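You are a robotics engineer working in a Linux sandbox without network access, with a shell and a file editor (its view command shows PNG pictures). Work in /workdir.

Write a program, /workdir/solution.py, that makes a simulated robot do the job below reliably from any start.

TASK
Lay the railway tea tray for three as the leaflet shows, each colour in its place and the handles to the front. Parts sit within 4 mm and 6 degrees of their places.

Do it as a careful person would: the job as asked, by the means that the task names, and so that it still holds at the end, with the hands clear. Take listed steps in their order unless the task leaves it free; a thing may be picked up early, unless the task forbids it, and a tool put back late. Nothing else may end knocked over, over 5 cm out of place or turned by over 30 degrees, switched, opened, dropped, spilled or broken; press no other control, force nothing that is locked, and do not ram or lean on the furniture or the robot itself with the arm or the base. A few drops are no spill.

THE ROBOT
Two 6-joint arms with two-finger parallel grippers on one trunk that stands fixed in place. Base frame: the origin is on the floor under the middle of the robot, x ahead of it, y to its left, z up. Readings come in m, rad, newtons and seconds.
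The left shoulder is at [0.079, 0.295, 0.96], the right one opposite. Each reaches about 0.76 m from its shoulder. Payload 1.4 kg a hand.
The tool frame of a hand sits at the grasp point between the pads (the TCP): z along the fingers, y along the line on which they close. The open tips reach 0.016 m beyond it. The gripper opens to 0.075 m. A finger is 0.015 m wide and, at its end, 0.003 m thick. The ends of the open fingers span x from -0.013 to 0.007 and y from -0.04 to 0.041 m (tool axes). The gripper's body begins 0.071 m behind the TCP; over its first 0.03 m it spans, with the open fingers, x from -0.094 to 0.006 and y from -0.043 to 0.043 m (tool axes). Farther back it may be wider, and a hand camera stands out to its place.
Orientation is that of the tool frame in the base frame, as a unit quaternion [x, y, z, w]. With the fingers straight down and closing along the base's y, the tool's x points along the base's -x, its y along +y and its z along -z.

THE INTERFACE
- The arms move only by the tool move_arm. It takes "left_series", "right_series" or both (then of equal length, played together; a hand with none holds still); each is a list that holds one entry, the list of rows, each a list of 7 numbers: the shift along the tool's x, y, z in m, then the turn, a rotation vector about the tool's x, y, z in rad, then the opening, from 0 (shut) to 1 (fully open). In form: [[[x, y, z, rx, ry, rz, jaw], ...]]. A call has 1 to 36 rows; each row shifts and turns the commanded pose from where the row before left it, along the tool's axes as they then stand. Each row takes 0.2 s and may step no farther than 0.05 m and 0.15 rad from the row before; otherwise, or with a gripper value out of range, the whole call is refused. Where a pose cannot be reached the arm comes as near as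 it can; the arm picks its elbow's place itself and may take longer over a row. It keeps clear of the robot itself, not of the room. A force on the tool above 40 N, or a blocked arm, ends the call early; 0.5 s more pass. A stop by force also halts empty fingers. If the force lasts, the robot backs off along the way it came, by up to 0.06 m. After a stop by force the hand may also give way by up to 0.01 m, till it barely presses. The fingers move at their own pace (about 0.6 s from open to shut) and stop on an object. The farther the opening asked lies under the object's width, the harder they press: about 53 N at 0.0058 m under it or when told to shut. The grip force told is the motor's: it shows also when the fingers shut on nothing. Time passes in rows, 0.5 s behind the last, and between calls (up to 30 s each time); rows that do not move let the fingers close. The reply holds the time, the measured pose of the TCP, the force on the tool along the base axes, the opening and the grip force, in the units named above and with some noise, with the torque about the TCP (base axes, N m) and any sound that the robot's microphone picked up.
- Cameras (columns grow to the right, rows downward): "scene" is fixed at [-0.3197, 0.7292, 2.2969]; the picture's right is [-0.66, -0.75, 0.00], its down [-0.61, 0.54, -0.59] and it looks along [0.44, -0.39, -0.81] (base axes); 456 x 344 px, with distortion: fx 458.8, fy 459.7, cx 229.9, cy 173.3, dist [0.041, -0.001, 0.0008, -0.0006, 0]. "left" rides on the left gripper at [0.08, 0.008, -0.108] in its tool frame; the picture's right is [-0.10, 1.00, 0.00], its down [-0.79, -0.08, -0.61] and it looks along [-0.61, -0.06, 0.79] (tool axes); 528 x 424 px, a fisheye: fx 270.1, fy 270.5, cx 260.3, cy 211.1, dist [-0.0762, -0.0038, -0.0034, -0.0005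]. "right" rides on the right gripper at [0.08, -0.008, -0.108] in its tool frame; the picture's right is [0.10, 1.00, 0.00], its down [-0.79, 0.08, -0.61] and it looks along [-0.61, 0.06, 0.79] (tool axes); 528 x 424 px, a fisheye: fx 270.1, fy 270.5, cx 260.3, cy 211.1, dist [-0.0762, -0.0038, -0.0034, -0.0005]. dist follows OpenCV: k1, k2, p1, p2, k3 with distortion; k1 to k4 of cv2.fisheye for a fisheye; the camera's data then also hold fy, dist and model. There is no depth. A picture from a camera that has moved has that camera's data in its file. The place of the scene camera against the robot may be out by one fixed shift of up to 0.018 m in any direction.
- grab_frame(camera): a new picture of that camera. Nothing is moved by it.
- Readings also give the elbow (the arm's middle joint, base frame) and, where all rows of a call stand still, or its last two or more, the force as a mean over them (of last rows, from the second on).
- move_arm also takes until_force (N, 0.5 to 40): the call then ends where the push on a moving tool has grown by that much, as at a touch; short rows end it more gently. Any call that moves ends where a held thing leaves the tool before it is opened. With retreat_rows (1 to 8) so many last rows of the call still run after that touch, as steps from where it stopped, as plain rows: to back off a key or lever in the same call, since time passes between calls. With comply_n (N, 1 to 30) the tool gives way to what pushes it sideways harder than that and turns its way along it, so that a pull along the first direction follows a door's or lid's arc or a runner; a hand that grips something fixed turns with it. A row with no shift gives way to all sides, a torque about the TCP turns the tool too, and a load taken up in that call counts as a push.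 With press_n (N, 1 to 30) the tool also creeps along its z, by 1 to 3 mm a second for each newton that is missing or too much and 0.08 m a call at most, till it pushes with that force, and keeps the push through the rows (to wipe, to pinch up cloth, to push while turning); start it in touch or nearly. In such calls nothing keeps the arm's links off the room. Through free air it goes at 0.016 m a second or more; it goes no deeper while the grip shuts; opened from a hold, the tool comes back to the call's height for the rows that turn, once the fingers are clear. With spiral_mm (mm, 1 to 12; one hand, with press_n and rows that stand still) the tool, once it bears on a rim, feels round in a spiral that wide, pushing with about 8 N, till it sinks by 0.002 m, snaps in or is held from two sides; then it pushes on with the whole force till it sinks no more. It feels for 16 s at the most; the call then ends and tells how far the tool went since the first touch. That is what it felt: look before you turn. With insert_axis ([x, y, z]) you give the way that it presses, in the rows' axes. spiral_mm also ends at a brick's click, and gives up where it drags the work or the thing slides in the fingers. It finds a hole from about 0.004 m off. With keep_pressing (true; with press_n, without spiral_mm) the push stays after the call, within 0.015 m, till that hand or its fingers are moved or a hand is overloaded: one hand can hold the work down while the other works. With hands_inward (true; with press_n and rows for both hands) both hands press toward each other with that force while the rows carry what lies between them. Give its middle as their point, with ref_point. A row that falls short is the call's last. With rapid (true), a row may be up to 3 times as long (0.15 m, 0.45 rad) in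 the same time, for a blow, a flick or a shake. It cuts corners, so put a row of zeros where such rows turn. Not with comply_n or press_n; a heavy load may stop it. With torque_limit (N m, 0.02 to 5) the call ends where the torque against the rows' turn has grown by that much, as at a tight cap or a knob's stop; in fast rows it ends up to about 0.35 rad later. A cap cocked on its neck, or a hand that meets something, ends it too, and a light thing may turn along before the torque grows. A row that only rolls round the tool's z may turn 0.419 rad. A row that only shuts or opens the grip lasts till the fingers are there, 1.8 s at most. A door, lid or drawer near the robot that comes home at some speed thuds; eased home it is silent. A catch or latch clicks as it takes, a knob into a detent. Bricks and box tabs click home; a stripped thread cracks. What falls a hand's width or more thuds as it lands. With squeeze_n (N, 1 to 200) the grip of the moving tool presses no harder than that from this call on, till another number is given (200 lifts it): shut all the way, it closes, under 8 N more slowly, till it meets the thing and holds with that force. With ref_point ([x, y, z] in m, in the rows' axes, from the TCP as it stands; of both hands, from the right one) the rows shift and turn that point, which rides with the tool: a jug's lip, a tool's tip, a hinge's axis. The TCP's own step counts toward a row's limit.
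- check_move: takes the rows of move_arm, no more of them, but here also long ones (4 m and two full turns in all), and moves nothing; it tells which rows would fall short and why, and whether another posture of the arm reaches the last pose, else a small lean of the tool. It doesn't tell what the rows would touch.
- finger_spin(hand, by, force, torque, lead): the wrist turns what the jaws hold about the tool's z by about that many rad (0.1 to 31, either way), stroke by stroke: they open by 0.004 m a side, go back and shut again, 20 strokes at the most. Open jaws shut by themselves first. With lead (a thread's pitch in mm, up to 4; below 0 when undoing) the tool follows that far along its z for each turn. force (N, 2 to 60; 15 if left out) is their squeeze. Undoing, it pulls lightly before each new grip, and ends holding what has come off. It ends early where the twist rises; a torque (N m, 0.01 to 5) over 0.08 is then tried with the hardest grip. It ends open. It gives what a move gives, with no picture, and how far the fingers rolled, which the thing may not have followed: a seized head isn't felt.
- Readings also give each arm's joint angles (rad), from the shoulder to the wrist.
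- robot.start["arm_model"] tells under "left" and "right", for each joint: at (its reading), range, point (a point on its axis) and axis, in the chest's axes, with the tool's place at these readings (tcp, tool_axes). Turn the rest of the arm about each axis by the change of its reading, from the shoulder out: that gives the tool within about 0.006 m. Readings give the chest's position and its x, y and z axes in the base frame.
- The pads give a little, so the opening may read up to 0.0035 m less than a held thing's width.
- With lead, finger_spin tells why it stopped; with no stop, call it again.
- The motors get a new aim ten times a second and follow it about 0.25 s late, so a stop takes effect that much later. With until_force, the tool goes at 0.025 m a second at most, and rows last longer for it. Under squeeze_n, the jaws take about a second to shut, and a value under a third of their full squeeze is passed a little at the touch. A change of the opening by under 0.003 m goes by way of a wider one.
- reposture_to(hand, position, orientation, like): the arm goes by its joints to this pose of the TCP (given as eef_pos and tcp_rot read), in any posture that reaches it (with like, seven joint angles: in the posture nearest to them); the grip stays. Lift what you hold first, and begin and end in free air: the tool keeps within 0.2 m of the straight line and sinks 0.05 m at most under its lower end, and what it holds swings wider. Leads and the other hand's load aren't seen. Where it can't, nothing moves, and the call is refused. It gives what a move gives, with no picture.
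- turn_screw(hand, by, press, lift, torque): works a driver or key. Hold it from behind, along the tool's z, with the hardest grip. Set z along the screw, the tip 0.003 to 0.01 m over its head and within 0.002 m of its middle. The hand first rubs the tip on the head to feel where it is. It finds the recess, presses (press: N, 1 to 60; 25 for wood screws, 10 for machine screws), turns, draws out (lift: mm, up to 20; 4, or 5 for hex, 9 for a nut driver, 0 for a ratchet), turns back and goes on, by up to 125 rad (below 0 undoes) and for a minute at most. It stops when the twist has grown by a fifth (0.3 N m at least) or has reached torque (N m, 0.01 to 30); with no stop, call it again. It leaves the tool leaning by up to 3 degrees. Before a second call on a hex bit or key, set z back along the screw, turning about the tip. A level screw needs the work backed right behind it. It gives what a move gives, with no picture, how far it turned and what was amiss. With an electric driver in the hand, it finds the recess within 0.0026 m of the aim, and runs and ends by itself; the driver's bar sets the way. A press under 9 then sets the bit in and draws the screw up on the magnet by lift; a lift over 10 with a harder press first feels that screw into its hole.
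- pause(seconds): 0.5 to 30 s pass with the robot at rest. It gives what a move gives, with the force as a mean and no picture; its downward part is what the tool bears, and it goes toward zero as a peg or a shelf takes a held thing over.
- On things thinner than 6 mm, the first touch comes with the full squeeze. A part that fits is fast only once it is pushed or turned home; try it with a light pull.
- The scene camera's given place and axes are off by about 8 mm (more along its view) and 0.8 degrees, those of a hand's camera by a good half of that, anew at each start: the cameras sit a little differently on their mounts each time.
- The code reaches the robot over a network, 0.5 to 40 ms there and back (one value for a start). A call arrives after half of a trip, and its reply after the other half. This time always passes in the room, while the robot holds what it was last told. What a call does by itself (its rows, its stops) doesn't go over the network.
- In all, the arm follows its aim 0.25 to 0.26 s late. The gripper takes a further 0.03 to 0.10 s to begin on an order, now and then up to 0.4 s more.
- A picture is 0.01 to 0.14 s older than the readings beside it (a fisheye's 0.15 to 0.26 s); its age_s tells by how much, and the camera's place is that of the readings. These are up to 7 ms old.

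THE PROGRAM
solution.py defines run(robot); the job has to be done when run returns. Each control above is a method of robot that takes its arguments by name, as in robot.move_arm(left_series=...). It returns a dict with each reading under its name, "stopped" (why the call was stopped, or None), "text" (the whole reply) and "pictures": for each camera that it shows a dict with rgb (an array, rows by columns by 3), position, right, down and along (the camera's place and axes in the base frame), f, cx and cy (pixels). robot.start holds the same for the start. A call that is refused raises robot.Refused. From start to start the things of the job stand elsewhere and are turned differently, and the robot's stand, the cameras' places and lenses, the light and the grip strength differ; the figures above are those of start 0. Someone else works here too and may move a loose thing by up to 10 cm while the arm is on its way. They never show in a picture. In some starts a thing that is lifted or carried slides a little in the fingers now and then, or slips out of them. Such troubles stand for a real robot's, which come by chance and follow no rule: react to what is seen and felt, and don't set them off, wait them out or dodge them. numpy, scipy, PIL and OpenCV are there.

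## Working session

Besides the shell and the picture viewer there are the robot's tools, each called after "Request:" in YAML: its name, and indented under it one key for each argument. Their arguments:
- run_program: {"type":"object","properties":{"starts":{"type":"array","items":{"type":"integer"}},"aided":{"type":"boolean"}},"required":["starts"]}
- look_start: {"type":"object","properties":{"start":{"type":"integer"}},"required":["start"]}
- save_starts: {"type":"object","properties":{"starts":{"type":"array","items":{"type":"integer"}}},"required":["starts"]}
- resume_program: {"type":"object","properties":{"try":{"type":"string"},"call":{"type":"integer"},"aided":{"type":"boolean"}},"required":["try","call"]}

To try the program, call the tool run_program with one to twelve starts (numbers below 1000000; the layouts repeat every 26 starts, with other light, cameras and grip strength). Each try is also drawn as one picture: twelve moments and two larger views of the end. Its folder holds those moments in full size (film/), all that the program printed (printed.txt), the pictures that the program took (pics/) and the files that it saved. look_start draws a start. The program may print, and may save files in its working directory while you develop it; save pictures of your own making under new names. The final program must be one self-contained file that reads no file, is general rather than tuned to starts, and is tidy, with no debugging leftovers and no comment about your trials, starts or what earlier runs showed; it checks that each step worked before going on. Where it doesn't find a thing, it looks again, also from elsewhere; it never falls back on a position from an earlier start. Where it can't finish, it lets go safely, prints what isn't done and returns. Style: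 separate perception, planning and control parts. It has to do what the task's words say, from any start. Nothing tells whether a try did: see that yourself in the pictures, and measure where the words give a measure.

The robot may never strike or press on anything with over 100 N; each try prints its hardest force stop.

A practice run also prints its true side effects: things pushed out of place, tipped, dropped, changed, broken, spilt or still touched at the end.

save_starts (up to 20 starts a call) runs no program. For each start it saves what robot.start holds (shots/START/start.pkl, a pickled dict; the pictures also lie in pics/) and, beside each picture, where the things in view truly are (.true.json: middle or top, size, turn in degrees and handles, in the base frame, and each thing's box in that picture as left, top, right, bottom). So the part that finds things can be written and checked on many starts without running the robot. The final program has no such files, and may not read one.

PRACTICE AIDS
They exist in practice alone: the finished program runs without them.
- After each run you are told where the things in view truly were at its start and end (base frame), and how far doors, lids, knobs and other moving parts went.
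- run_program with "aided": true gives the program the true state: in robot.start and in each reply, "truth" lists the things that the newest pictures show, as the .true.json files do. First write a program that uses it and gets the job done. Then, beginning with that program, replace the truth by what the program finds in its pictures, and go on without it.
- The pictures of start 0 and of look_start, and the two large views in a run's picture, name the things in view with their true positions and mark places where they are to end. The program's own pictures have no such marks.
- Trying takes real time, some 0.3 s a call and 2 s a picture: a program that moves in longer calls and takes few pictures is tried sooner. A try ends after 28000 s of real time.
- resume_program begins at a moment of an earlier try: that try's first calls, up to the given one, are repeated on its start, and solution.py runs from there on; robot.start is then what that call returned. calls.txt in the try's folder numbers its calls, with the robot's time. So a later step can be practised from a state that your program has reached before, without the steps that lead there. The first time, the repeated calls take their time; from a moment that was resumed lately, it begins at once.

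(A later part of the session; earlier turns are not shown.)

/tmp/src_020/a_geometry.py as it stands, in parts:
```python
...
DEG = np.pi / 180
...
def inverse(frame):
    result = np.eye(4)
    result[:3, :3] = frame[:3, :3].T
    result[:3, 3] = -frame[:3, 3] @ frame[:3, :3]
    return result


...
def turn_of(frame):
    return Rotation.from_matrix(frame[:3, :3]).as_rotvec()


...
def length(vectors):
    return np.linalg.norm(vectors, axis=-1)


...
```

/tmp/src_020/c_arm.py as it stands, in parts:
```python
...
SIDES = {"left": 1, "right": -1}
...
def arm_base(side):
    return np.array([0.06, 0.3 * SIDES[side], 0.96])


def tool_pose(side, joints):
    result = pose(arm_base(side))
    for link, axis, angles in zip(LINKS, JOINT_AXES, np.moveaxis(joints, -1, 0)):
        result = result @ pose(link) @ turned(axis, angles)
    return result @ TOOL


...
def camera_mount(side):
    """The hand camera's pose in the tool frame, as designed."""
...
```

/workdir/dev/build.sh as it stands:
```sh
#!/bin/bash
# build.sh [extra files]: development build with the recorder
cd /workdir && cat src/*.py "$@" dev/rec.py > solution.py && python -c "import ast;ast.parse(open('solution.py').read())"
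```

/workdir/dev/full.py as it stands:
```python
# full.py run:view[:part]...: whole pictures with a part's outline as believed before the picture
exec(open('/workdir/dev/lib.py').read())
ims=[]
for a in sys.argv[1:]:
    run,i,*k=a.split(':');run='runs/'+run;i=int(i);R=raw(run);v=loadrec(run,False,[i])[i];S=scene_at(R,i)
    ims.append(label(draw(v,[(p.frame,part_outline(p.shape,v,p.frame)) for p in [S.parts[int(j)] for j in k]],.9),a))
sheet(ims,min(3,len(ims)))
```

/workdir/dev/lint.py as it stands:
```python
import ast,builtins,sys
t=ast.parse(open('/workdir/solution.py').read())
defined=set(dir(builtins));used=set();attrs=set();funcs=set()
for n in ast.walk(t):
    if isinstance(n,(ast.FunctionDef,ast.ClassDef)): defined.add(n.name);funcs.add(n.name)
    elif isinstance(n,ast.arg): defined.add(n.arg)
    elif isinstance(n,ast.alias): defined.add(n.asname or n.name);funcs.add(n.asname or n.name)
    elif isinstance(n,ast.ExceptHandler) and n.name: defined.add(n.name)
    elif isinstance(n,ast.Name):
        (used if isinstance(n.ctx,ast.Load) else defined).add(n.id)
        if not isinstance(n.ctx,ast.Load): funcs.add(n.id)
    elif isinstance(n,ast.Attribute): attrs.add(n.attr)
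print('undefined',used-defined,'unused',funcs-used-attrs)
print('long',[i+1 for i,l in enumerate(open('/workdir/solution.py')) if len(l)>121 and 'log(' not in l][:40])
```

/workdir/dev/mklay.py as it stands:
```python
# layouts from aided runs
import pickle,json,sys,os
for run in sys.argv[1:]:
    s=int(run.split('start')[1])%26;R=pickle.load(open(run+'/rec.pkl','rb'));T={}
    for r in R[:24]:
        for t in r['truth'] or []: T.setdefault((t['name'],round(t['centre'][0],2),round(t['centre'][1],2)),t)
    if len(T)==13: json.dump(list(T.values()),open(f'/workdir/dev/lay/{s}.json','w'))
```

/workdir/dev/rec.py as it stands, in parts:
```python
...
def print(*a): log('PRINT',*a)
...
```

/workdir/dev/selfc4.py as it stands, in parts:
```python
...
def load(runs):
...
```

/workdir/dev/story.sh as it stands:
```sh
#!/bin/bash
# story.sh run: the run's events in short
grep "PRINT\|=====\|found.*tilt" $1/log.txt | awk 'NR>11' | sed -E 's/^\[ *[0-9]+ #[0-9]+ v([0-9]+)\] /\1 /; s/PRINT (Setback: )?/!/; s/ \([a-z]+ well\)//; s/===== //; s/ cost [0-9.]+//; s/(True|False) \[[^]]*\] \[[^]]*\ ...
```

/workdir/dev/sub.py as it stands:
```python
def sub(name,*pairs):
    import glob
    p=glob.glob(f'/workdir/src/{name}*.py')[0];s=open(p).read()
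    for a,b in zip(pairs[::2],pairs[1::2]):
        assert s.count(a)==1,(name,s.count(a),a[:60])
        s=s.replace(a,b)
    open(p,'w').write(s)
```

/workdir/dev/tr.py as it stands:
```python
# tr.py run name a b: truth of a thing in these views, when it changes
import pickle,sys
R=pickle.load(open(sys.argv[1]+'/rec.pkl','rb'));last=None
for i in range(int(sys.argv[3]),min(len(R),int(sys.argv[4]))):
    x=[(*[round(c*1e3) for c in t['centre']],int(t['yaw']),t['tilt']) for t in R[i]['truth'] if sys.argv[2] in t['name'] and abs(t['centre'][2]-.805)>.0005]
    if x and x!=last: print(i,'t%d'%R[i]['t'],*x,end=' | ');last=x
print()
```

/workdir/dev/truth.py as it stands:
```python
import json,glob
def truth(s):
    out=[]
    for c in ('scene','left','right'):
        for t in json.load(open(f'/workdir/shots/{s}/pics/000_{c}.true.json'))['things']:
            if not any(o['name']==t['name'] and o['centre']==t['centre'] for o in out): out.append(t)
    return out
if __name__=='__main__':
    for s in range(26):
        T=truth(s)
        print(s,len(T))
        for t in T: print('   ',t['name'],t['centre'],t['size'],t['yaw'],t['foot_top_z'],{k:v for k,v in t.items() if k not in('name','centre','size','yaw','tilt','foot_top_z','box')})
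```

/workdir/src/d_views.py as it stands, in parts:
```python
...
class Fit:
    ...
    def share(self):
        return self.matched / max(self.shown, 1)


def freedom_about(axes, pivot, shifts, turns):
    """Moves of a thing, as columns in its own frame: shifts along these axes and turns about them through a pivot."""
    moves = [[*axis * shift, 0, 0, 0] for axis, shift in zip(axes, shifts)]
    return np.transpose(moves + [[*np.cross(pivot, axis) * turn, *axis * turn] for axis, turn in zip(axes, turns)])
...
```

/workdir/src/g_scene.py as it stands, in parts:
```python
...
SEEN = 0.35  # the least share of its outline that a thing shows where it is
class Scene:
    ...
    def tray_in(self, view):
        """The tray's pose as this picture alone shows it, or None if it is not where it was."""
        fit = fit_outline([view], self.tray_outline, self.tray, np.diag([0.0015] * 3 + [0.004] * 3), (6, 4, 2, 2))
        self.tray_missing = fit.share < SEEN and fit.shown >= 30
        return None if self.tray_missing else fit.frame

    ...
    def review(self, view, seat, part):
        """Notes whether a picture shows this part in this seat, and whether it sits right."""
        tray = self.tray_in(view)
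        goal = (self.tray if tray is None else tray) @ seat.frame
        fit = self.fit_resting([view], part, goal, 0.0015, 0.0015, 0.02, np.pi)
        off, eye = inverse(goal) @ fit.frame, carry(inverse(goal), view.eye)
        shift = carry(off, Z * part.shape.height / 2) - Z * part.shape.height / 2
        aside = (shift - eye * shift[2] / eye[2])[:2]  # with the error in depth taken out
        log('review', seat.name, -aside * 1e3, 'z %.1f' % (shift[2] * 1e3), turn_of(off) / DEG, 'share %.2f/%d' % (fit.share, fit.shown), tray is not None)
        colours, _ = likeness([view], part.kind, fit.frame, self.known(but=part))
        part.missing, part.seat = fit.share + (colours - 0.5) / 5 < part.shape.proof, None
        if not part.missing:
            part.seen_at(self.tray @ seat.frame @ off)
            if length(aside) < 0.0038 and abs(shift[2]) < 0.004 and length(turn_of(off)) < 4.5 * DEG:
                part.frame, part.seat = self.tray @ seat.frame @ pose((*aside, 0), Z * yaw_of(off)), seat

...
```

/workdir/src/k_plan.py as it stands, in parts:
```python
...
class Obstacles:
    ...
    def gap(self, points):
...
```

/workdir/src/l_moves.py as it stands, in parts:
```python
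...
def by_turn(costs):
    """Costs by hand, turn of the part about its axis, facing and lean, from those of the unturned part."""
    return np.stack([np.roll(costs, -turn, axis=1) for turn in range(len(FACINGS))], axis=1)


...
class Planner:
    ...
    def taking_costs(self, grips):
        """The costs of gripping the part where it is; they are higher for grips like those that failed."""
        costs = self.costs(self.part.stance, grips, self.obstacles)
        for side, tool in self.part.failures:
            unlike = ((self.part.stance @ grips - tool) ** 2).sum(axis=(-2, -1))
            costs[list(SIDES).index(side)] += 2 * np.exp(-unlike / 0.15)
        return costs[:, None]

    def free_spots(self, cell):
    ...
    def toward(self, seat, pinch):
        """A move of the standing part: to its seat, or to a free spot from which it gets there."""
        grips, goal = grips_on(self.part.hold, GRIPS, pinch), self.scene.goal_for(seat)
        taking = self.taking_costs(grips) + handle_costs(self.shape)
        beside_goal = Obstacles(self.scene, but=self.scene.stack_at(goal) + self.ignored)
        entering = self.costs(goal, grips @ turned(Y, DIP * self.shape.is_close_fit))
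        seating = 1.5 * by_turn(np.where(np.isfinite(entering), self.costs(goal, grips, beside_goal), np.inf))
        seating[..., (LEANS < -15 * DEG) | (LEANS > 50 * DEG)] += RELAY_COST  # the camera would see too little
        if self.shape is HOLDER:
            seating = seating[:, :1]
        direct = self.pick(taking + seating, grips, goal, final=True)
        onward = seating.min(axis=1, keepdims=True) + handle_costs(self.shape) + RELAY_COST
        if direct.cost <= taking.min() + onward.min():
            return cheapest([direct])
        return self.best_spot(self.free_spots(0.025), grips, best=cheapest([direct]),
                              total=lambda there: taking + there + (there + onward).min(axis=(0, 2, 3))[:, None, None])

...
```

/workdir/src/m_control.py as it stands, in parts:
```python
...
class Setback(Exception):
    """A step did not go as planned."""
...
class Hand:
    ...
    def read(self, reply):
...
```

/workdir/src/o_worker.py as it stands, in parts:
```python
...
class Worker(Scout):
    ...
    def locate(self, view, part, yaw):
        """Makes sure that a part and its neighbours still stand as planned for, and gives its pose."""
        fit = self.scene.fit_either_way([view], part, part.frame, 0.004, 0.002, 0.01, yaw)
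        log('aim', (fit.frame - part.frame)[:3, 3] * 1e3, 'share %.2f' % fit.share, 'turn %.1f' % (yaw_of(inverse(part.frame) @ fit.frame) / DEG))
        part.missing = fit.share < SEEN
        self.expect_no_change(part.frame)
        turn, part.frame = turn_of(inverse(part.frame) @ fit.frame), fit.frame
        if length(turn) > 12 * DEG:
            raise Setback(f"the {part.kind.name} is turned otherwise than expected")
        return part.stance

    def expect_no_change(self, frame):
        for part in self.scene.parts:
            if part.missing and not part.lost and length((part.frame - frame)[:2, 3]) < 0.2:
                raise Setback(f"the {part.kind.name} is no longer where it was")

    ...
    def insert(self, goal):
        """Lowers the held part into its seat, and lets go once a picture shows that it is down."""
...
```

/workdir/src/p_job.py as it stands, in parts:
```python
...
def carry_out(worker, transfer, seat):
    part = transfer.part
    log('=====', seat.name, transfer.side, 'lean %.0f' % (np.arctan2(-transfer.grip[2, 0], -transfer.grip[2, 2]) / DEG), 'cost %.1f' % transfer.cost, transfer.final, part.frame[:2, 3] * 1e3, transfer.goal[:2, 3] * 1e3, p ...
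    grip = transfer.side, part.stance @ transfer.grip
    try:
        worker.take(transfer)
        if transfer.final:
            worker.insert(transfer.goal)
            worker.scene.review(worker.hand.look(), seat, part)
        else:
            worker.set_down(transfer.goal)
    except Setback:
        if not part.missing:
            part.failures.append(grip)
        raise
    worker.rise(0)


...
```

Request:
run_program:
  starts: [11,12,13,14,15,16,17,18]
  aided: true

```text
start 11: the program ran to its end; ended at 819 s after 581 calls; force stops 0; side effects: none; picture: runs/023_start11/film.png
truly, at the start (base frame, m): silver glass holder middle [0.299, -0.259, 0.768], turned -30.0 degrees; tea glass middle [0.61, 0.187, 0.786], turned -32.0 degrees; green tea infuser middle [0.511, 0.35, 0.773], turned 160.0 degrees; brass glass holder middle [0.347, 0.169, 0.768], turned 71.0 degrees; tea glass middle [0.731, 0.189, 0.786], turned 120.0 degrees; black tea infuser middle [0.597, -0.443, 0.773], turned 29.0 degrees; copper glass holder middle [0.44, -0.343, 0.768], turned -61.0 degrees; tea glass middle [0.446, -0.531, 0.786], turned 63.0 degrees; red tea infuser middle [0.506, 0.203, 0.773], turned 64.0 degrees; sugar pot middle [0.317, -0.373, 0.766], turned 80.0 degrees; sugar pot lid middle [0.308, 0.32, 0.756], turned 66.0 degrees; well tray middle [0.47, -0.05, 0.753], turned -90.0 degrees
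truly, at the end (base frame, m): silver glass holder middle [0.43, 0.042, 0.778], turned -90.0 degrees; tea glass middle [0.445, -0.05, 0.805], turned -62.0 degrees; green tea infuser middle [0.444, 0.042, 0.828], turned 99.0 degrees; brass glass holder middle [0.43, -0.049, 0.778], turned -90.0 degrees; tea glass middle [0.445, -0.142, 0.805], turned 70.0 degrees; black tea infuser middle [0.444, -0.049, 0.828], turned 99.0 degrees; copper glass holder middle [0.43, -0.141, 0.778], turned -90.0 degrees; tea glass middle [0.444, 0.041, 0.805], turned 132.0 degrees; red tea infuser middle [0.445, -0.143, 0.828], turned 14.0 degrees; sugar pot middle [0.523, -0.097, 0.776], turned 140.0 degrees; sugar pot lid middle [0.524, -0.098, 0.81], turned -34.0 degrees

start 12: the program ran to its end; ended at 717 s after 528 calls; force stops 0; side effects: none; picture: runs/023_start12/film.png
truly, at the start (base frame, m): silver glass holder middle [0.294, -0.27, 0.768], turned -6.0 degrees; tea glass middle [0.317, 0.335, 0.786], turned -42.0 degrees; green tea infuser middle [0.606, 0.204, 0.773], turned 172.0 degrees; brass glass holder middle [0.304, -0.013, 0.768], turned -87.0 degrees; tea glass middle [0.375, 0.442, 0.786], turned 47.0 degrees; black tea infuser middle [0.52, -0.367, 0.773], turned 85.0 degrees; copper glass holder middle [0.414, -0.295, 0.768], turned -33.0 degrees; tea glass middle [0.519, -0.266, 0.786], turned -132.0 degrees; red tea infuser middle [0.503, 0.246, 0.773], turned 35.0 degrees; sugar pot middle [0.374, -0.397, 0.766], turned 172.0 degrees; sugar pot lid middle [0.668, 0.404, 0.756], turned -112.0 degrees; well tray middle [0.47, -0.05, 0.753], turned -90.0 degrees
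truly, at the end (base frame, m): silver glass holder middle [0.43, 0.042, 0.778], turned -90.0 degrees; tea glass middle [0.444, -0.143, 0.805], turned -161.0 degrees; green tea infuser middle [0.444, 0.042, 0.828], turned 135.0 degrees; brass glass holder middle [0.43, -0.049, 0.778], turned -90.0 degrees; tea glass middle [0.445, 0.042, 0.805], turned -24.0 degrees; black tea infuser middle [0.446, -0.05, 0.828], turned 147.0 degrees; copper glass holder middle [0.429, -0.142, 0.778], turned -91.0 degrees; tea glass middle [0.445, -0.049, 0.805], turned -112.0 degrees; red tea infuser middle [0.444, -0.144, 0.828], turned -15.0 degrees; sugar pot middle [0.523, -0.095, 0.776], turned -178.0 degrees; sugar pot lid middle [0.523, -0.096, 0.81], turned -161.0 degrees

start 13: the program ran to its end; ended at 750 s after 547 calls; force stops 0; side effects: none; picture: runs/023_start13/film.png
truly, at the start (base frame, m): silver glass holder middle [0.558, -0.445, 0.768], turned 77.0 degrees; tea glass middle [0.416, 0.382, 0.786], turned -100.0 degrees; green tea infuser middle [0.399, 0.268, 0.773], turned -71.0 degrees; brass glass holder middle [0.508, 0.258, 0.768], turned 93.0 degrees; tea glass middle [0.663, 0.261, 0.786], turned -104.0 degrees; black tea infuser middle [0.412, -0.177, 0.773], turned -27.0 degrees; copper glass holder middle [0.31, -0.056, 0.768], turned 180.0 degrees; tea glass middle [0.308, -0.219, 0.786], turned -112.0 degrees; red tea infuser middle [0.305, 0.117, 0.773], turned 72.0 degrees; sugar pot middle [0.593, -0.317, 0.766], turned -20.0 degrees; sugar pot lid middle [0.554, 0.388, 0.756], turned 64.0 degrees; well tray middle [0.47, 0.05, 0.753], turned -90.0 degrees; leaflet middle [0.686, -0.035, 0.873], turned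 -88.0 degrees
truly, at the end (base frame, m): silver glass holder middle [0.43, 0.143, 0.778], turned -90.0 degrees; tea glass middle [0.444, 0.142, 0.805], turned -150.0 degrees; green tea infuser middle [0.443, 0.143, 0.828], turned -101.0 degrees; brass glass holder middle [0.43, 0.051, 0.778], turned -90.0 degrees; tea glass middle [0.445, -0.043, 0.805], turned -144.0 degrees; black tea infuser middle [0.444, 0.052, 0.828], turned 3.0 degrees; copper glass holder middle [0.43, -0.042, 0.778], turned -90.0 degrees; tea glass middle [0.445, 0.052, 0.805], turned -142.0 degrees; red tea infuser middle [0.446, -0.043, 0.828], turned 62.0 degrees; sugar pot middle [0.523, 0.004, 0.776], turned -20.0 degrees; sugar pot lid middle [0.523, 0.003, 0.81], turned 74.0 degrees

start 14: the program ran to its end; ended at 753 s after 541 calls; force stops 0; side effects: none; picture: runs/023_start14/film.png
truly, at the start (base frame, m): silver glass holder middle [0.373, -0.298, 0.768], turned -21.0 degrees; tea glass middle [0.57, 0.199, 0.786], turned -17.0 degrees; green tea infuser middle [0.404, 0.16, 0.773], turned -136.0 degrees; brass glass holder middle [0.516, 0.3, 0.768], turned 15.0 degrees; tea glass middle [0.671, 0.2, 0.786], turned -39.0 degrees; black tea infuser middle [0.589, -0.253, 0.773], turned 107.0 degrees; copper glass holder middle [0.367, -0.158, 0.768], turned -166.0 degrees; tea glass middle [0.379, -0.488, 0.786], turned 88.0 degrees; red tea infuser middle [0.466, 0.422, 0.773], turned 17.0 degrees; sugar pot middle [0.586, -0.365, 0.766], turned 42.0 degrees; sugar pot lid middle [0.374, 0.274, 0.756], turned -135.0 degrees; well tray middle [0.52, -0.05, 0.753], turned -90.0 degrees
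truly, at the end (base frame, m): silver glass holder middle [0.48, 0.042, 0.778], turned -90.0 degrees; tea glass middle [0.494, 0.042, 0.805], turned -47.0 degrees; green tea infuser middle [0.493, 0.042, 0.828], turned -156.0 degrees; brass glass holder middle [0.48, -0.05, 0.778], turned -90.0 degrees; tea glass middle [0.495, -0.142, 0.805], turned -89.0 degrees; black tea infuser middle [0.494, -0.049, 0.828], turned 149.0 degrees; copper glass holder middle [0.479, -0.141, 0.778], turned -90.0 degrees; tea glass middle [0.495, -0.049, 0.805], turned 150.0 degrees; red tea infuser middle [0.495, -0.142, 0.828], turned -53.0 degrees; sugar pot middle [0.573, -0.096, 0.776], turned 62.0 degrees; sugar pot lid middle [0.572, -0.096, 0.81], turned -136.0 degrees

start 15: the program ran to its end; ended at 749 s after 531 calls; force stops 0; side effects: none; picture: runs/023_start15/film.png
truly, at the start (base frame, m): silver glass holder middle [0.486, -0.236, 0.768], turned -2.0 degrees; tea glass middle [0.64, 0.322, 0.786], turned 107.0 degrees; green tea infuser middle [0.348, 0.345, 0.773], turned -97.0 degrees; brass glass holder middle [0.323, 0.241, 0.768], turned -163.0 degrees; tea glass middle [0.574, 0.218, 0.786], turned -88.0 degrees; black tea infuser middle [0.595, -0.29, 0.773], turned 160.0 degrees; copper glass holder middle [0.497, -0.384, 0.768], turned -83.0 degrees; tea glass middle [0.278, -0.296, 0.786], turned -59.0 degrees; red tea infuser middle [0.453, 0.244, 0.773], turned 58.0 degrees; sugar pot middle [0.316, -0.481, 0.766], turned -143.0 degrees; sugar pot lid middle [0.452, 0.438, 0.756], turned 101.0 degrees; well tray middle [0.42, 0.0, 0.753], turned -90.0 degrees
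truly, at the end (base frame, m): silver glass holder middle [0.38, 0.092, 0.778], turned -90.0 degrees; tea glass middle [0.393, -0.093, 0.805], turned 44.0 degrees; green tea infuser middle [0.393, 0.091, 0.828], turned -157.0 degrees; brass glass holder middle [0.38, 0.0, 0.778], turned -90.0 degrees; tea glass middle [0.394, 0.092, 0.805], turned -118.0 degrees; black tea infuser middle [0.394, 0.001, 0.828], turned -149.0 degrees; copper glass holder middle [0.379, -0.092, 0.778], turned -90.0 degrees; tea glass middle [0.394, 0.001, 0.805], turned -65.0 degrees; red tea infuser middle [0.393, -0.092, 0.828], turned 9.0 degrees; sugar pot middle [0.473, -0.045, 0.776], turned -62.0 degrees; sugar pot lid middle [0.473, -0.046, 0.81], turned 52.0 degrees

start 16: the program ran to its end; ended at 831 s after 603 calls; force stops 0; side effects: none; picture: runs/023_start16/film.png
truly, at the start (base frame, m): silver glass holder middle [0.597, -0.56, 0.768], turned 52.0 degrees; tea glass middle [0.421, 0.069, 0.786], turned 176.0 degrees; green tea infuser middle [0.32, 0.351, 0.773], turned -155.0 degrees; brass glass holder middle [0.323, 0.094, 0.768], turned -65.0 degrees; tea glass middle [0.642, 0.324, 0.786], turned 84.0 degrees; black tea infuser middle [0.412, -0.406, 0.773], turned 4.0 degrees; copper glass holder middle [0.361, -0.562, 0.768], turned -20.0 degrees; tea glass middle [0.565, -0.36, 0.786], turned 169.0 degrees; red tea infuser middle [0.597, 0.147, 0.773], turned -1.0 degrees; sugar pot middle [0.46, -0.511, 0.766], turned -177.0 degrees; sugar pot lid middle [0.32, 0.234, 0.756], turned 31.0 degrees; well tray middle [0.47, -0.15, 0.753], turned -90.0 degrees
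truly, at the end (base frame, m): silver glass holder middle [0.43, -0.059, 0.778], turned -90.0 degrees; tea glass middle [0.445, -0.15, 0.805], turned 155.0 degrees; green tea infuser middle [0.444, -0.059, 0.828], turned 105.0 degrees; brass glass holder middle [0.43, -0.15, 0.778], turned -90.0 degrees; tea glass middle [0.444, -0.242, 0.805], turned 14.0 degrees; black tea infuser middle [0.444, -0.149, 0.828], turned 64.0 degrees; copper glass holder middle [0.43, -0.242, 0.778], turned -89.0 degrees; tea glass middle [0.444, -0.059, 0.805], turned -142.0 degrees; red tea infuser middle [0.444, -0.242, 0.828], turned -61.0 degrees; sugar pot middle [0.523, -0.196, 0.776], turned -137.0 degrees; sugar pot lid middle [0.524, -0.196, 0.81], turned 14.0 degrees

start 17: the program ran to its end; ended at 817 s after 588 calls; force stops 0; side effects: none; picture: runs/023_start17/film.png
truly, at the start (base frame, m): silver glass holder middle [0.451, -0.323, 0.768], turned 91.0 degrees; tea glass middle [0.563, 0.118, 0.786], turned 174.0 degrees; green tea infuser middle [0.304, 0.187, 0.773], turned -179.0 degrees; brass glass holder middle [0.566, 0.342, 0.768], turned 162.0 degrees; tea glass middle [0.399, 0.153, 0.786], turned -41.0 degrees; black tea infuser middle [0.677, -0.372, 0.773], turned 11.0 degrees; copper glass holder middle [0.333, -0.312, 0.768], turned -126.0 degrees; tea glass middle [0.494, -0.416, 0.786], turned 52.0 degrees; red tea infuser middle [0.393, 0.265, 0.773], turned -7.0 degrees; sugar pot middle [0.453, -0.525, 0.766], turned -109.0 degrees; sugar pot lid middle [0.399, 0.355, 0.756], turned 89.0 degrees; well tray middle [0.47, -0.1, 0.753], turned -90.0 degrees
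truly, at the end (base frame, m): silver glass holder middle [0.43, -0.008, 0.778], turned -90.0 degrees; tea glass middle [0.443, -0.192, 0.805], turned 134.0 degrees; green tea infuser middle [0.443, -0.007, 0.828], turned -178.0 degrees; brass glass holder middle [0.43, -0.1, 0.778], turned -90.0 degrees; tea glass middle [0.444, -0.008, 0.805], turned -61.0 degrees; black tea infuser middle [0.444, -0.099, 0.828], turned 61.0 degrees; copper glass holder middle [0.43, -0.192, 0.778], turned -91.0 degrees; tea glass middle [0.444, -0.1, 0.805], turned 102.0 degrees; red tea infuser middle [0.443, -0.192, 0.828], turned -78.0 degrees; sugar pot middle [0.522, -0.145, 0.776], turned -69.0 degrees; sugar pot lid middle [0.521, -0.144, 0.81], turned 79.0 degrees

start 18: the program ran to its end; ended at 1109 s after 793 calls; force stops 0; side effects: none; picture: runs/023_start18/film.png
truly, at the start (base frame, m): silver glass holder middle [0.581, -0.463, 0.768], turned 0.0 degrees; tea glass middle [0.58, 0.204, 0.786], turned -172.0 degrees; green tea infuser middle [0.499, 0.421, 0.773], turned 36.0 degrees; brass glass holder middle [0.324, 0.072, 0.768], turned 152.0 degrees; tea glass middle [0.577, 0.31, 0.786], turned 97.0 degrees; black tea infuser middle [0.52, -0.229, 0.773], turned 68.0 degrees; copper glass holder middle [0.398, -0.26, 0.768], turned 60.0 degrees; tea glass middle [0.652, -0.245, 0.786], turned 162.0 degrees; red tea infuser middle [0.471, 0.254, 0.773], turned 146.0 degrees; sugar pot middle [0.453, -0.431, 0.766], turned 63.0 degrees; sugar pot lid middle [0.597, 0.412, 0.756], turned -64.0 degrees
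truly, at the end (base frame, m): silver glass holder middle [0.48, 0.092, 0.778], turned -90.0 degrees; tea glass middle [0.494, 0.001, 0.805], turned 138.0 degrees; green tea infuser middle [0.494, 0.093, 0.828], turned -3.0 degrees; brass glass holder middle [0.48, 0.0, 0.778], turned -90.0 degrees; tea glass middle [0.494, 0.092, 0.805], turned 77.0 degrees; black tea infuser middle [0.494, 0.001, 0.828], turned 99.0 degrees; copper glass holder middle [0.48, -0.091, 0.778], turned -90.0 degrees; tea glass middle [0.495, -0.092, 0.805], turned -158.0 degrees; red tea infuser middle [0.494, -0.091, 0.828], turned 97.0 degrees; sugar pot middle [0.572, -0.045, 0.776], turned 114.0 degrees; sugar pot lid middle [0.573, -0.044, 0.81], turned -159.0 degrees
```

```bash
cd /workdir; ls runs/023_start18; for s in 11 12 13 14 15 16 17 18; do echo "== $s"; grep -E "PRINT|missing|LYING" runs/023_start$s/log.txt | cut -c1-130; done; bash dev/story.sh runs/023_start18
```

```text
calls.txt
film
film.png
log.txt
mov.pkl
pics
printed.txt
rec.pkl
solution.py
== 11
[ 200 #135 v38] PRINT Setback: a pose is out of the left arm's reach.
[ 819 #581 v143] PRINT The tray is laid.
== 12
[ 716 #528 v130] PRINT The tray is laid.
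== 13
[ 750 #547 v135] PRINT The tray is laid.
== 14
[ 181 #126 v35] PRINT Setback: the fingers did not close on the lid.
[ 753 #541 v136] PRINT The tray is laid.
== 15
[ 473 #327 v81] PRINT Setback: stopped in row 8 (right hand): the held thing left the tool.
[ 478 #330 v81] missing glass
[ 749 #531 v132] PRINT The tray is laid.
== 16
[ 173 #120 v34] PRINT Setback: the lid is no longer where it was.
[ 175 #121 v34] missing lid
[ 831 #603 v151] PRINT The tray is laid.
== 17
[ 817 #588 v147] PRINT The tray is laid.
== 18
[ 196 #135 v36] PRINT Setback: the lid is no longer where it was.
[ 198 #136 v36] missing lid
[ 214 #149 v40] PRINT Setback: the lid is no longer where it was.
[ 217 #150 v40] missing lid
[ 235 #163 v44] PRINT Setback: the lid is no longer where it was.
[ 238 #164 v44] missing lid
[ 255 #177 v48] PRINT Setback: the lid is no longer where it was.
[ 258 #178 v48] missing lid
[ 276 #191 v52] PRINT Setback: the lid is no longer where it was.
[ 278 #192 v52] missing lid
[ 296 #205 v56] PRINT Setback: the lid is no longer where it was.
[ 299 #206 v56] missing lid
[ 318 #219 v60] PRINT Setback: the lid is no longer where it was.
[ 320 #220 v60] missing lid
[ 338 #233 v64] PRINT Setback: the lid is no longer where it was.
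[ 341 #234 v64] missing lid
[ 359 #247 v68] PRINT Setback: the lid is no longer where it was.
[ 362 #248 v68] missing lid
[ 380 #261 v72] PRINT Setback: the lid is no longer where it was.
[ 382 #262 v72] missing lid
[ 401 #275 v76] PRINT Setback: the lid is no longer where it was.
[ 403 #276 v76] missing lid
[ 422 #289 v80] PRINT Setback: the lid is no longer where it was.
[ 424 #290 v80] missing lid
[1109 #793 v198] PRINT The tray is laid.
23 sugar pot r 38|34 lid l 38|36 !lid gone|38 found lid 0 0.82|38 lid l 38|40 !lid gone|42 found lid 0 0.62|42 lid l 38|44 !lid gone|46 found lid 0 0.60|46 lid l 38|48 !lid gone|50 found lid 0 0.62|50 lid l 38|52 !lid gone|54 found lid 0 0.61|54 lid l 38|56 !lid gone|58 found lid 0 0.61|58 lid l 38|60 !lid gone|62 found lid 0 0.61|62 lid l 38|64 !lid gone|66 found lid 0 0.62|66 lid l 38|68 !lid gone|70 found lid 0 0.60|70 lid l 38|72 !lid gone|74 found lid 0 0.65|74 lid l 38|76 !lid gone|78 found lid 0 0.62|78 lid l 38|80 !lid gone|82 found lid 0 0.59|82 silver r 38 relay|89 silver l 20|98 brass l 30|107 copper r 20|116 glass l 30|125 glass l 30|134 glass r 38|143 green l 20|152 black r 30|161 red l 38|174 lid l 20 relay|181 lid r 30|198 !The tray is laid.|
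```

```bash
cd /workdir && grep -E " v(3[4-9]|4[0-3])\]" runs/023_start18/log.txt | cut -c1-130; python dev/tr.py runs/023_start18 lid 30 44; echo; grep -E " v(3[2-8])\]" runs/023_start11/log.txt | cut -c1-130; echo;  grep -E " v(3[2-8])\]" runs/023_start14/log.txt | cut -c1-130;python dev/tr.py runs/023_start14 lid 32 38; python dev/full.py 023_start18:39:1 023_start18:40:1 023_start18:41:1 023_start14:35:1
```

```text
[ 177 #126 v34] review sugar pot (back well) [-0.2  0.4] z -0.3 [-0.1  0.  -0. ] share 0.85/174 True
[ 179 #127 v34] ===== lid (back well) left lean 38 cost 2.9 True [592.7 420.6] [572.  -36.9]  
[ 189 #131 v35] aim [0.8 1.1 0.1] share 1.00 turn 0.0
[ 196 #135 v36] aim [ 4.7 -1.2  1.9] share 0.07 turn 0.0
[ 196 #135 v36] PRINT Setback: the lid is no longer where it was.
[ 198 #136 v36] missing lid
[ 205 #142 v38] found lid [553.  384.2 755.2] tilt 0 share 0.82
[ 205 #142 v38] ===== lid (back well) left lean 38 cost 2.8 True [553.  384.2] [572.  -36.9]  
[ 208 #145 v39] aim [ 1.4 -0.5 -0.1] share 1.00 turn -0.0
[ 214 #149 v40] aim [0. 0. 0.] share 0.00 turn 0.0
[ 214 #149 v40] PRINT Setback: the lid is no longer where it was.
[ 217 #150 v40] missing lid
[ 224 #156 v42] lying? lid [527.6 380.3 740. ] share 0.36 colour 0.59 3.1
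[ 224 #156 v42] lying? lid [995.7 377.3 740. ] share 0.37 colour 0.07 0.1
[ 224 #156 v42] lying? lid [994.8 461.3 740. ] share 0.22 colour 0.06 0.1
[ 224 #156 v42] found lid [552.3 387.1 755.1] tilt 0 share 0.62
[ 224 #156 v42] ===== lid (back well) left lean 38 cost 2.7 True [552.3 387.1] [572.  -36.9]  
[ 229 #159 v43] aim [ 1.7 -3.   0.3] share 1.00 turn 0.0
30 t148 (597, 412, 756, -64, 0) | 36 t195 (557, 375, 756, -60, 0) | 

[ 163 #112 v32] review sugar pot (back well) [ 1.1 -0.6] z -0.1 [-0.3 -0.4 -0. ] share 0.88/174 True
[ 165 #113 v32] ===== lid (back well) left lean 38 cost 2.7 True [321.3 318.1] [ 532.6 -103.3]  
[ 174 #117 v33] aim [0.5 0.5 0.8] share 0.98 turn -0.0
[ 180 #121 v34] aim [0.1 1.5 0. ] share 0.90 turn 0.0
[ 184 #125 v35] aim [ 0.2 -0.4 -1. ] share 0.74 turn -0.0
[ 189 #127 v35] opening 16.5 [0.2 0.6 0.5] [ 1.8 -1.2  1.4]
[ 190 #129 v36] held [15.8  0.1 28.2] change [-0.3  0.6 -1.1] axis [-1.1  0.6] share 0.80
[ 194 #132 v37] held [15.8  0.1 27.7] change [-0.2  0.2  0.3] axis [-1.   0.7] share 0.72
[ 200 #135 v38] held [15.7  0.2 27.9] change [ 0.2 -0.1 -0.1] axis [ 0.3 -0.2] share 0.68
[ 200 #135 v38] PRINT Setback: a pose is out of the left arm's reach.

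[ 160 #111 v32] review sugar pot (back well) [ 0.5 -0.5] z -0.4 [-0.2 -0.  -0. ] share 0.83/174 True
[ 162 #112 v32] ===== lid (back well) right lean 46 cost 3.0 True [367.6 275. ] [566.9 -95.6]  
[ 168 #115 v33] aim [ 0.4  1.7 -0.4] share 0.89 turn 0.0
[ 173 #119 v34] aim [-1.3 -2.   0.6] share 0.76 turn 0.0
[ 177 #123 v35] aim [-0.2  1.4 -0.2] share 0.69 turn 0.0
[ 181 #126 v35] opening 56.9 [ 0.1  0.6 -0.8] [-1.9 -3.2 -5.6]
[ 181 #126 v35] PRINT Setback: the fingers did not close on the lid.
[ 187 #129 v35] ===== lid (back well) left lean 46 cost 3.3 True [366.5 276. ] [566.9 -95.6]  
[ 201 #134 v36] aim [ 1.8 -0.6 -0.1] share 1.00 turn 0.0
[ 207 #138 v37] aim [-0.7  1.5 -0.2] share 0.87 turn 0.0
[ 210 #142 v38] aim [ 1.3 -1.2 -1. ] share 0.81 turn 0.0
[ 215 #144 v38] opening 16.6 [-0.9  0.2  0.3] [ 2.7 -1.8  1.5]
32 t159 (374, 274, 756, -135, 0) | 36 t200 (373, 274, 756, -136, 0) | 
```

View /workdir/view/a.png

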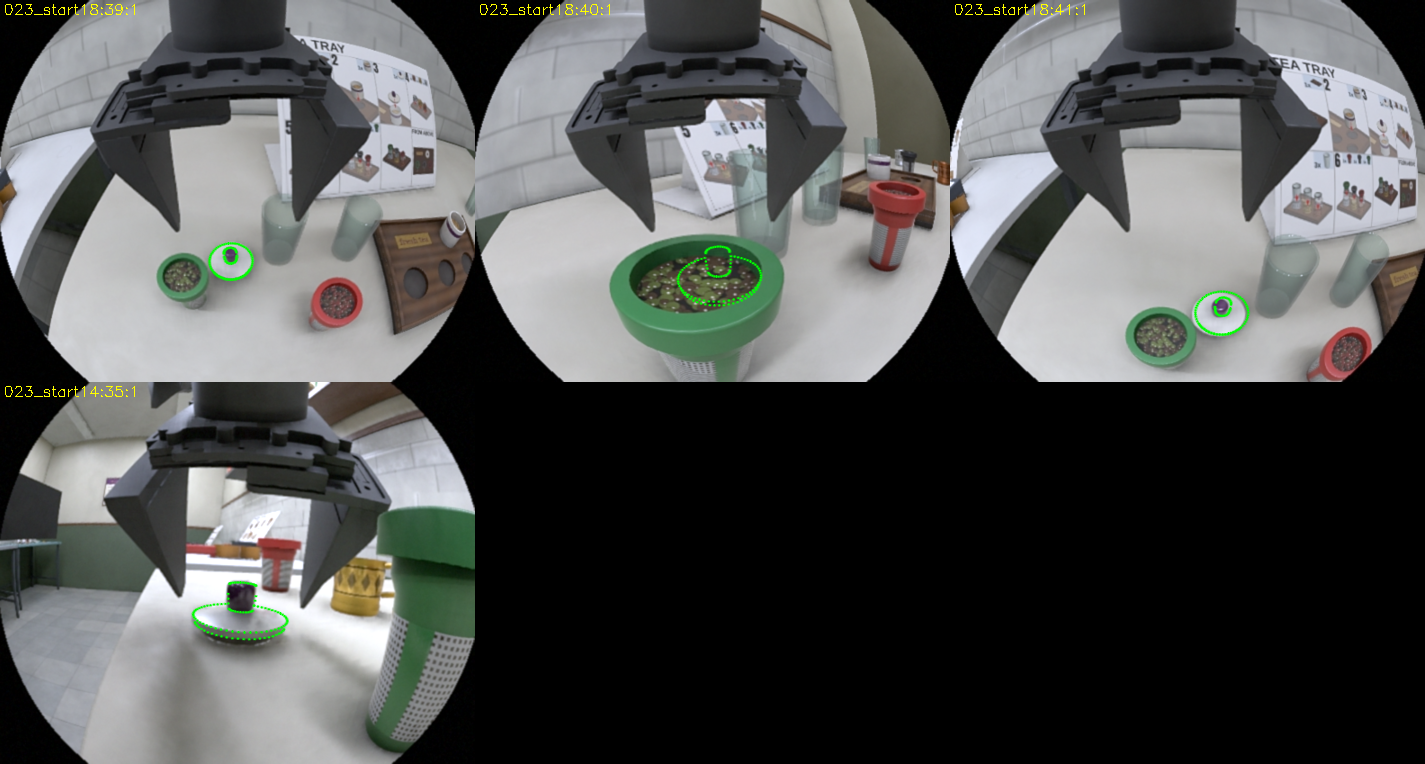

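```bash
cd /workdir && cat > /tmp/q.py <<'EOF'
exec(open('/workdir/dev/lib.py').read())
A=[];B=[]
for d in sorted(glob.glob('runs/023_*')+glob.glob('runs/018_*')):
    M=pickle.load(open(d+'/mov.pkl','rb'))
    for i,m in enumerate(M):
        if len(m['cs'])==0:
            s=m['side'];p0,p1,pc=(tool_pose(s,m[k])[:3,3] for k in ('q0','q1','c0'))
            n=1
            while len(M[i-n]['cs'])==1: n+=1
            row=np.r_[(m['q1']-m['q0'])*1e3,(m['c0']-m['q0'])*1e3,(p1-p0)*1e3,(pc-p0)*1e3,(M[i+1]['opening'] if m['opt'] else m['opening'])*1e3,n,length((p0-arm_base(s))[:2])*1e3]
            (A if m['opt'] else B).append(row)
for nm,D in (('close',np.array(A)),('open',np.array(B))):
  for lid in (0,1):
    E=D[(D[:,18]<30)==lid];print(nm,'lid' if lid else 'wide',len(E),'dq sd',E[:,:6].std(0),'dp mean',E[:,12:15].mean(0),'sd',E[:,12:15].std(0),'slope',np.array([np.polyfit(E[:,6+j],E[:,j],1)[0] for j in range(6)]))
np.set_printoptions(precision=1)
D=np.array(A)
for r in D[np.argsort(-length(D[:,12:15]))[:14]]: print(r[:6],r[6:12],r[12:15],r[15:18],r[18:])
EOF
python /tmp/q.py
```

```text
close wide 345 dq sd [1.36 2.79 4.21 6.52 2.23 2.15] dp mean [ 0.08  0.01 -0.54] sd [0.96 0.7  1.38] slope [0.12 0.11 0.21 0.37 0.18 0.25]
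close lid 17 dq sd [1.37 2.88 4.61 8.71 6.25 4.26] dp mean [1.5  0.17 0.89] sd [1.32 1.01 1.51] slope [0.3  0.16 0.47 0.61 0.88 0.73]Traceback (most recent call last):
  File "/tmp/q.py", line 14, in <module>
    E=D[(D[:,18]<30)==lid];print(nm,'lid' if lid else 'wide',len(E),'dq sd',E[:,:6].std(0),'dp mean',E[:,12:15].mean(0),'sd',E[:,12:15].std(0),'slope',np.array([np.polyfit(E[:,6+j],E[:,j],1)[0] for j in range(6)]))
         ~^^^^^^
IndexError: too many indices for array: array is 1-dimensional, but 2 were indexed
```

```bash
cd /workdir && sed -i "s/if m\['opt'\] else/if 'squeeze_n' in m['opt'] else/g" /tmp/q.py && python /tmp/q.py; sed -n 120,128p runs/023_start14/calls.txt | cut -c1-200
```

```text
close wide 164 dq sd [1.57 2.77 4.1  5.08 2.27 2.54] dp mean [-0.33  0.03 -1.12] sd [0.89 0.64 1.39] slope [0.14 0.13 0.22 0.35 0.22 0.31]
close lid 17 dq sd [1.37 2.88 4.61 8.71 6.25 4.26] dp mean [1.5  0.17 0.89] sd [1.32 1.01 1.51] slope [0.3  0.16 0.47 0.61 0.88 0.73]
open wide 162 dq sd [1.15 2.26 4.29 7.54 2.18 1.75] dp mean [ 0.48  0.01 -0.01] sd [0.86 0.77 1.1 ] slope [0.11 0.08 0.19 0.46 0.16 0.18]
open lid 19 dq sd [0.99 3.44 4.4  6.4  2.28 1.06] dp mean [ 0.27 -0.2   0.03] sd [0.78 0.53 1.42] slope [ 0.05  0.15  0.23  0.48  0.19 -0.03]
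[-0.3  8.8  4.6  5.5 -0.  -0.1] [-7.4 20.7  6.2  6.9  1.  -9.6] [-4.4  0.6 -6.8] [ -8.4  -3.  -13.8] [ 54.6   4.  558.3]
[-0.2 -1.3 13.4  3.2  0.8 -0.8] [ 1.  -9.2  8.7  3.9 -0.3  1.7] [-1.9 -3.6 -4.9] [-1.3 -1.1  1.8] [ 56.9   2.  656.2]
[  0.7   1.   -3.1 -16.  -14.4   3.4] [ 2.5  1.4 -0.7 10.7 -8.2  3.3] [ 4.5 -0.2  2.8] [-1.9 -1.2 -0.9] [ 16.7   4.  333.4]
[-0.5  8.1  2.4 -4.5  2.2 -1.2] [-3.  15.3  5.4 -4.5 -5.9  0.6] [-1.2 -0.2 -4.8] [-3.1 -3.2 -8.9] [ 56.7   1.  541.7]
[ -0.3   1.3 -13.8   4.2   1.1  -0. ] [  2.3   2.2 -31.4   5.5  -8.4   5.2] [3.2 0.7 3.7] [8.1 1.9 9.5] [ 57.3   2.  593.6]
[ -1.5   0.3  16.7 -14.9   2.    1.2] [ -1.9  11.9  14.2 -11.   -0.1  -1.6] [-1.4 -0.4 -4.5] [ -3.4  -0.9 -10.9] [ 56.6   1.  617.5]
[-3.3 10.3 -1.3  3.5  6.  -6.4] [-7.7 14.1  3.3  5.1  7.7 -8.6] [-1.7 -0.9 -4.3] [-4.1 -2.9 -7.3] [ 53.8   1.  461. ]
[ 0.6  5.3  8.3 -8.7  0.2 -0.1] [ 3.1  6.7  7.9 -0.5 -0.1  1.3] [-1.  -1.1 -4.4] [-3.  -2.3 -5.3] [ 56.6   1.  486.6]
[ 1.4 -1.7 -9.6  3.2 -3.  -0.2] [  4.3 -21.1  -0.8  -4.2  -6.3  -1.6] [2.8 1.  3.4] [ 4.6  2.4 10.8] [ 16.7   4.  496.5]
[ -0.4  -1.4  -2.3 -10.4   2.6   4.1] [  0.8 -15.4   0.7   5.1  -2.8   6.5] [2.8 1.  3.3] [1.5 0.7 8.6] [ 16.5   4.  645.3]
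[ -3.6   5.9   1.  -27.5  -7.1 -14.7] [ -4.5  13.9  -2.7 -20.5   4.9 -13.5] [ 3.5 -2.1  1.3] [ 2.4 -0.6 -1.6] [ 16.6   1.  307.6]
[ -0.5   0.7  13.  -10.9   2.1   0.3] [ 2.5 14.7  8.5 -9.5 -1.7  4.2] [-1.6  0.3 -3.8] [ -2.4   1.8 -10.7] [ 54.1   1.  619.9]
[ 0.5 -6.4  1.6 -2.7 -2.5  1.9] [ -0.  -23.8   0.1   2.1   2.8   0.3] [0.6 1.1 3.6] [ 1.3  3.5 13.8] [ 16.6   4.  610.4]
[ 0.8  7.4  2.8 -4.2 -1.8 -0.2] [-5.   8.2  7.5 -4.9  3.4 -5.1] [-0.9  0.7 -3.5] [-3.4  0.2 -5.1] [ 54.7   1.  426.1]
120 173.6 s move_arm
121 175.8 s move_arm
122 176.8 s pause
123 176.8 s grab_frame
124 178.2 s move_arm
125 179.2 s move_arm
126 181.1 s move_arm
127 182.8 s move_arm
128 184.5 s move_arm
```

```bash
cd /workdir && cat > /tmp/e6.py <<'EOF'
import sys;sys.path.insert(0,'/workdir/dev')
from sub import sub
sub('l_','''        """The costs of gripping the part where it is; they are higher for grips like those that failed."""
        costs = self.costs(self.part.stance, grips, self.obstacles)
        for side, tool in self.part.failures:
            unlike = ((self.part.stance @ grips - tool) ** 2).sum(axis=(-2, -1))
            costs[list(SIDES).index(side)] += 2 * np.exp(-unlike / 0.15)
        return costs[:, None]
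''','''        """The costs of gripping the part where it is: higher with no sight of it, or like a grip that failed."""
        costs, tools = self.costs(self.part.stance, grips, self.obstacles), self.part.stance @ grips
        for side, cost in zip(SIDES, costs):
            sight = np.linspace((tools @ camera_mount(side))[..., :3, 3], self.part.middle, 12)
            cost += 1.5 * (self.obstacles.gap(sight).min(axis=0) < 0)
            for tool in [tool for name, tool in self.part.failures if name == side]:
                cost += 2 * np.exp(-(((tools - tool) / [0.4, 0.4, 0.4, 0.03]) ** 2).sum(axis=(-2, -1)))
        return costs[:, None]
''','''by_turn(np.where(np.isfinite(entering), self.costs(goal, grips, beside_goal), np.inf))''','''by_turn(np.maximum(entering, self.costs(goal, grips, beside_goal)))''')
sub('o_','''        part.missing = fit.share < SEEN
        self.expect_no_change(part.frame)
        turn, part.frame = turn_of(inverse(part.frame) @ fit.frame), fit.frame
        if length(turn) > 12 * DEG:
            raise Setback(f"the {part.kind.name} is turned otherwise than expected")
        return part.stance
''','''        part.missing = fit.is_in_view and fit.share < SEEN
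        self.expect_no_change(part.frame)
        if fit.is_in_view:
            turn, part.frame = turn_of(inverse(part.frame) @ fit.frame), fit.frame
            if length(turn) > 12 * DEG:
                raise Setback(f"the {part.kind.name} is turned otherwise than expected")
        return part.stance
''')
sub('d_','''        return self.matched / max(self.shown, 1)
''','''        return self.matched / max(self.shown, 1)

    @property
    def is_in_view(self):
        return self.shown >= 30
''')
sub('g_','fit.share < SEEN and fit.shown >= 30','fit.is_in_view and fit.share < SEEN')
sub('p_','''        if not part.missing:
            part.failures.append(grip)
''','''        part.failures.append(grip)
''')
EOF
python /tmp/e6.py; python dev/mklay.py runs/023_start18 >/dev/null 2>&1; for s in 11 14 18; do python dev/layouts.py $s; done; bash dev/build.sh; python dev/lint.py | head -1
```

```text
11 sug:R20(3) lid:L38(3) sil:R30(3) bra:L10(5)R20(2) cop:R20(2) gla:R30(1) gla:L30(2) gla:L75(11)R20(0) gre:L20(1) bla:R30(1) red:L38(2) 9s
14 sug:R30(3) lid:R46(3) sil:R30(3) bra:L30(3) cop:R20(3) gla:L30(1) gla:R30(1) gla:L46(4) gre:L30(1) bla:R30(1) red:L20(3)R20(1) 3s
18 sug:R38(4) lid:L38(4) sil:R38(7)L20(2) bra:L30(3) cop:R20(4) gla:L30(1) gla:L30(1) gla:R38(2) gre:L20(1) bla:R30(1) red:L38(2) 3s
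undefined set() unused {'_', '__getattr__'}
```

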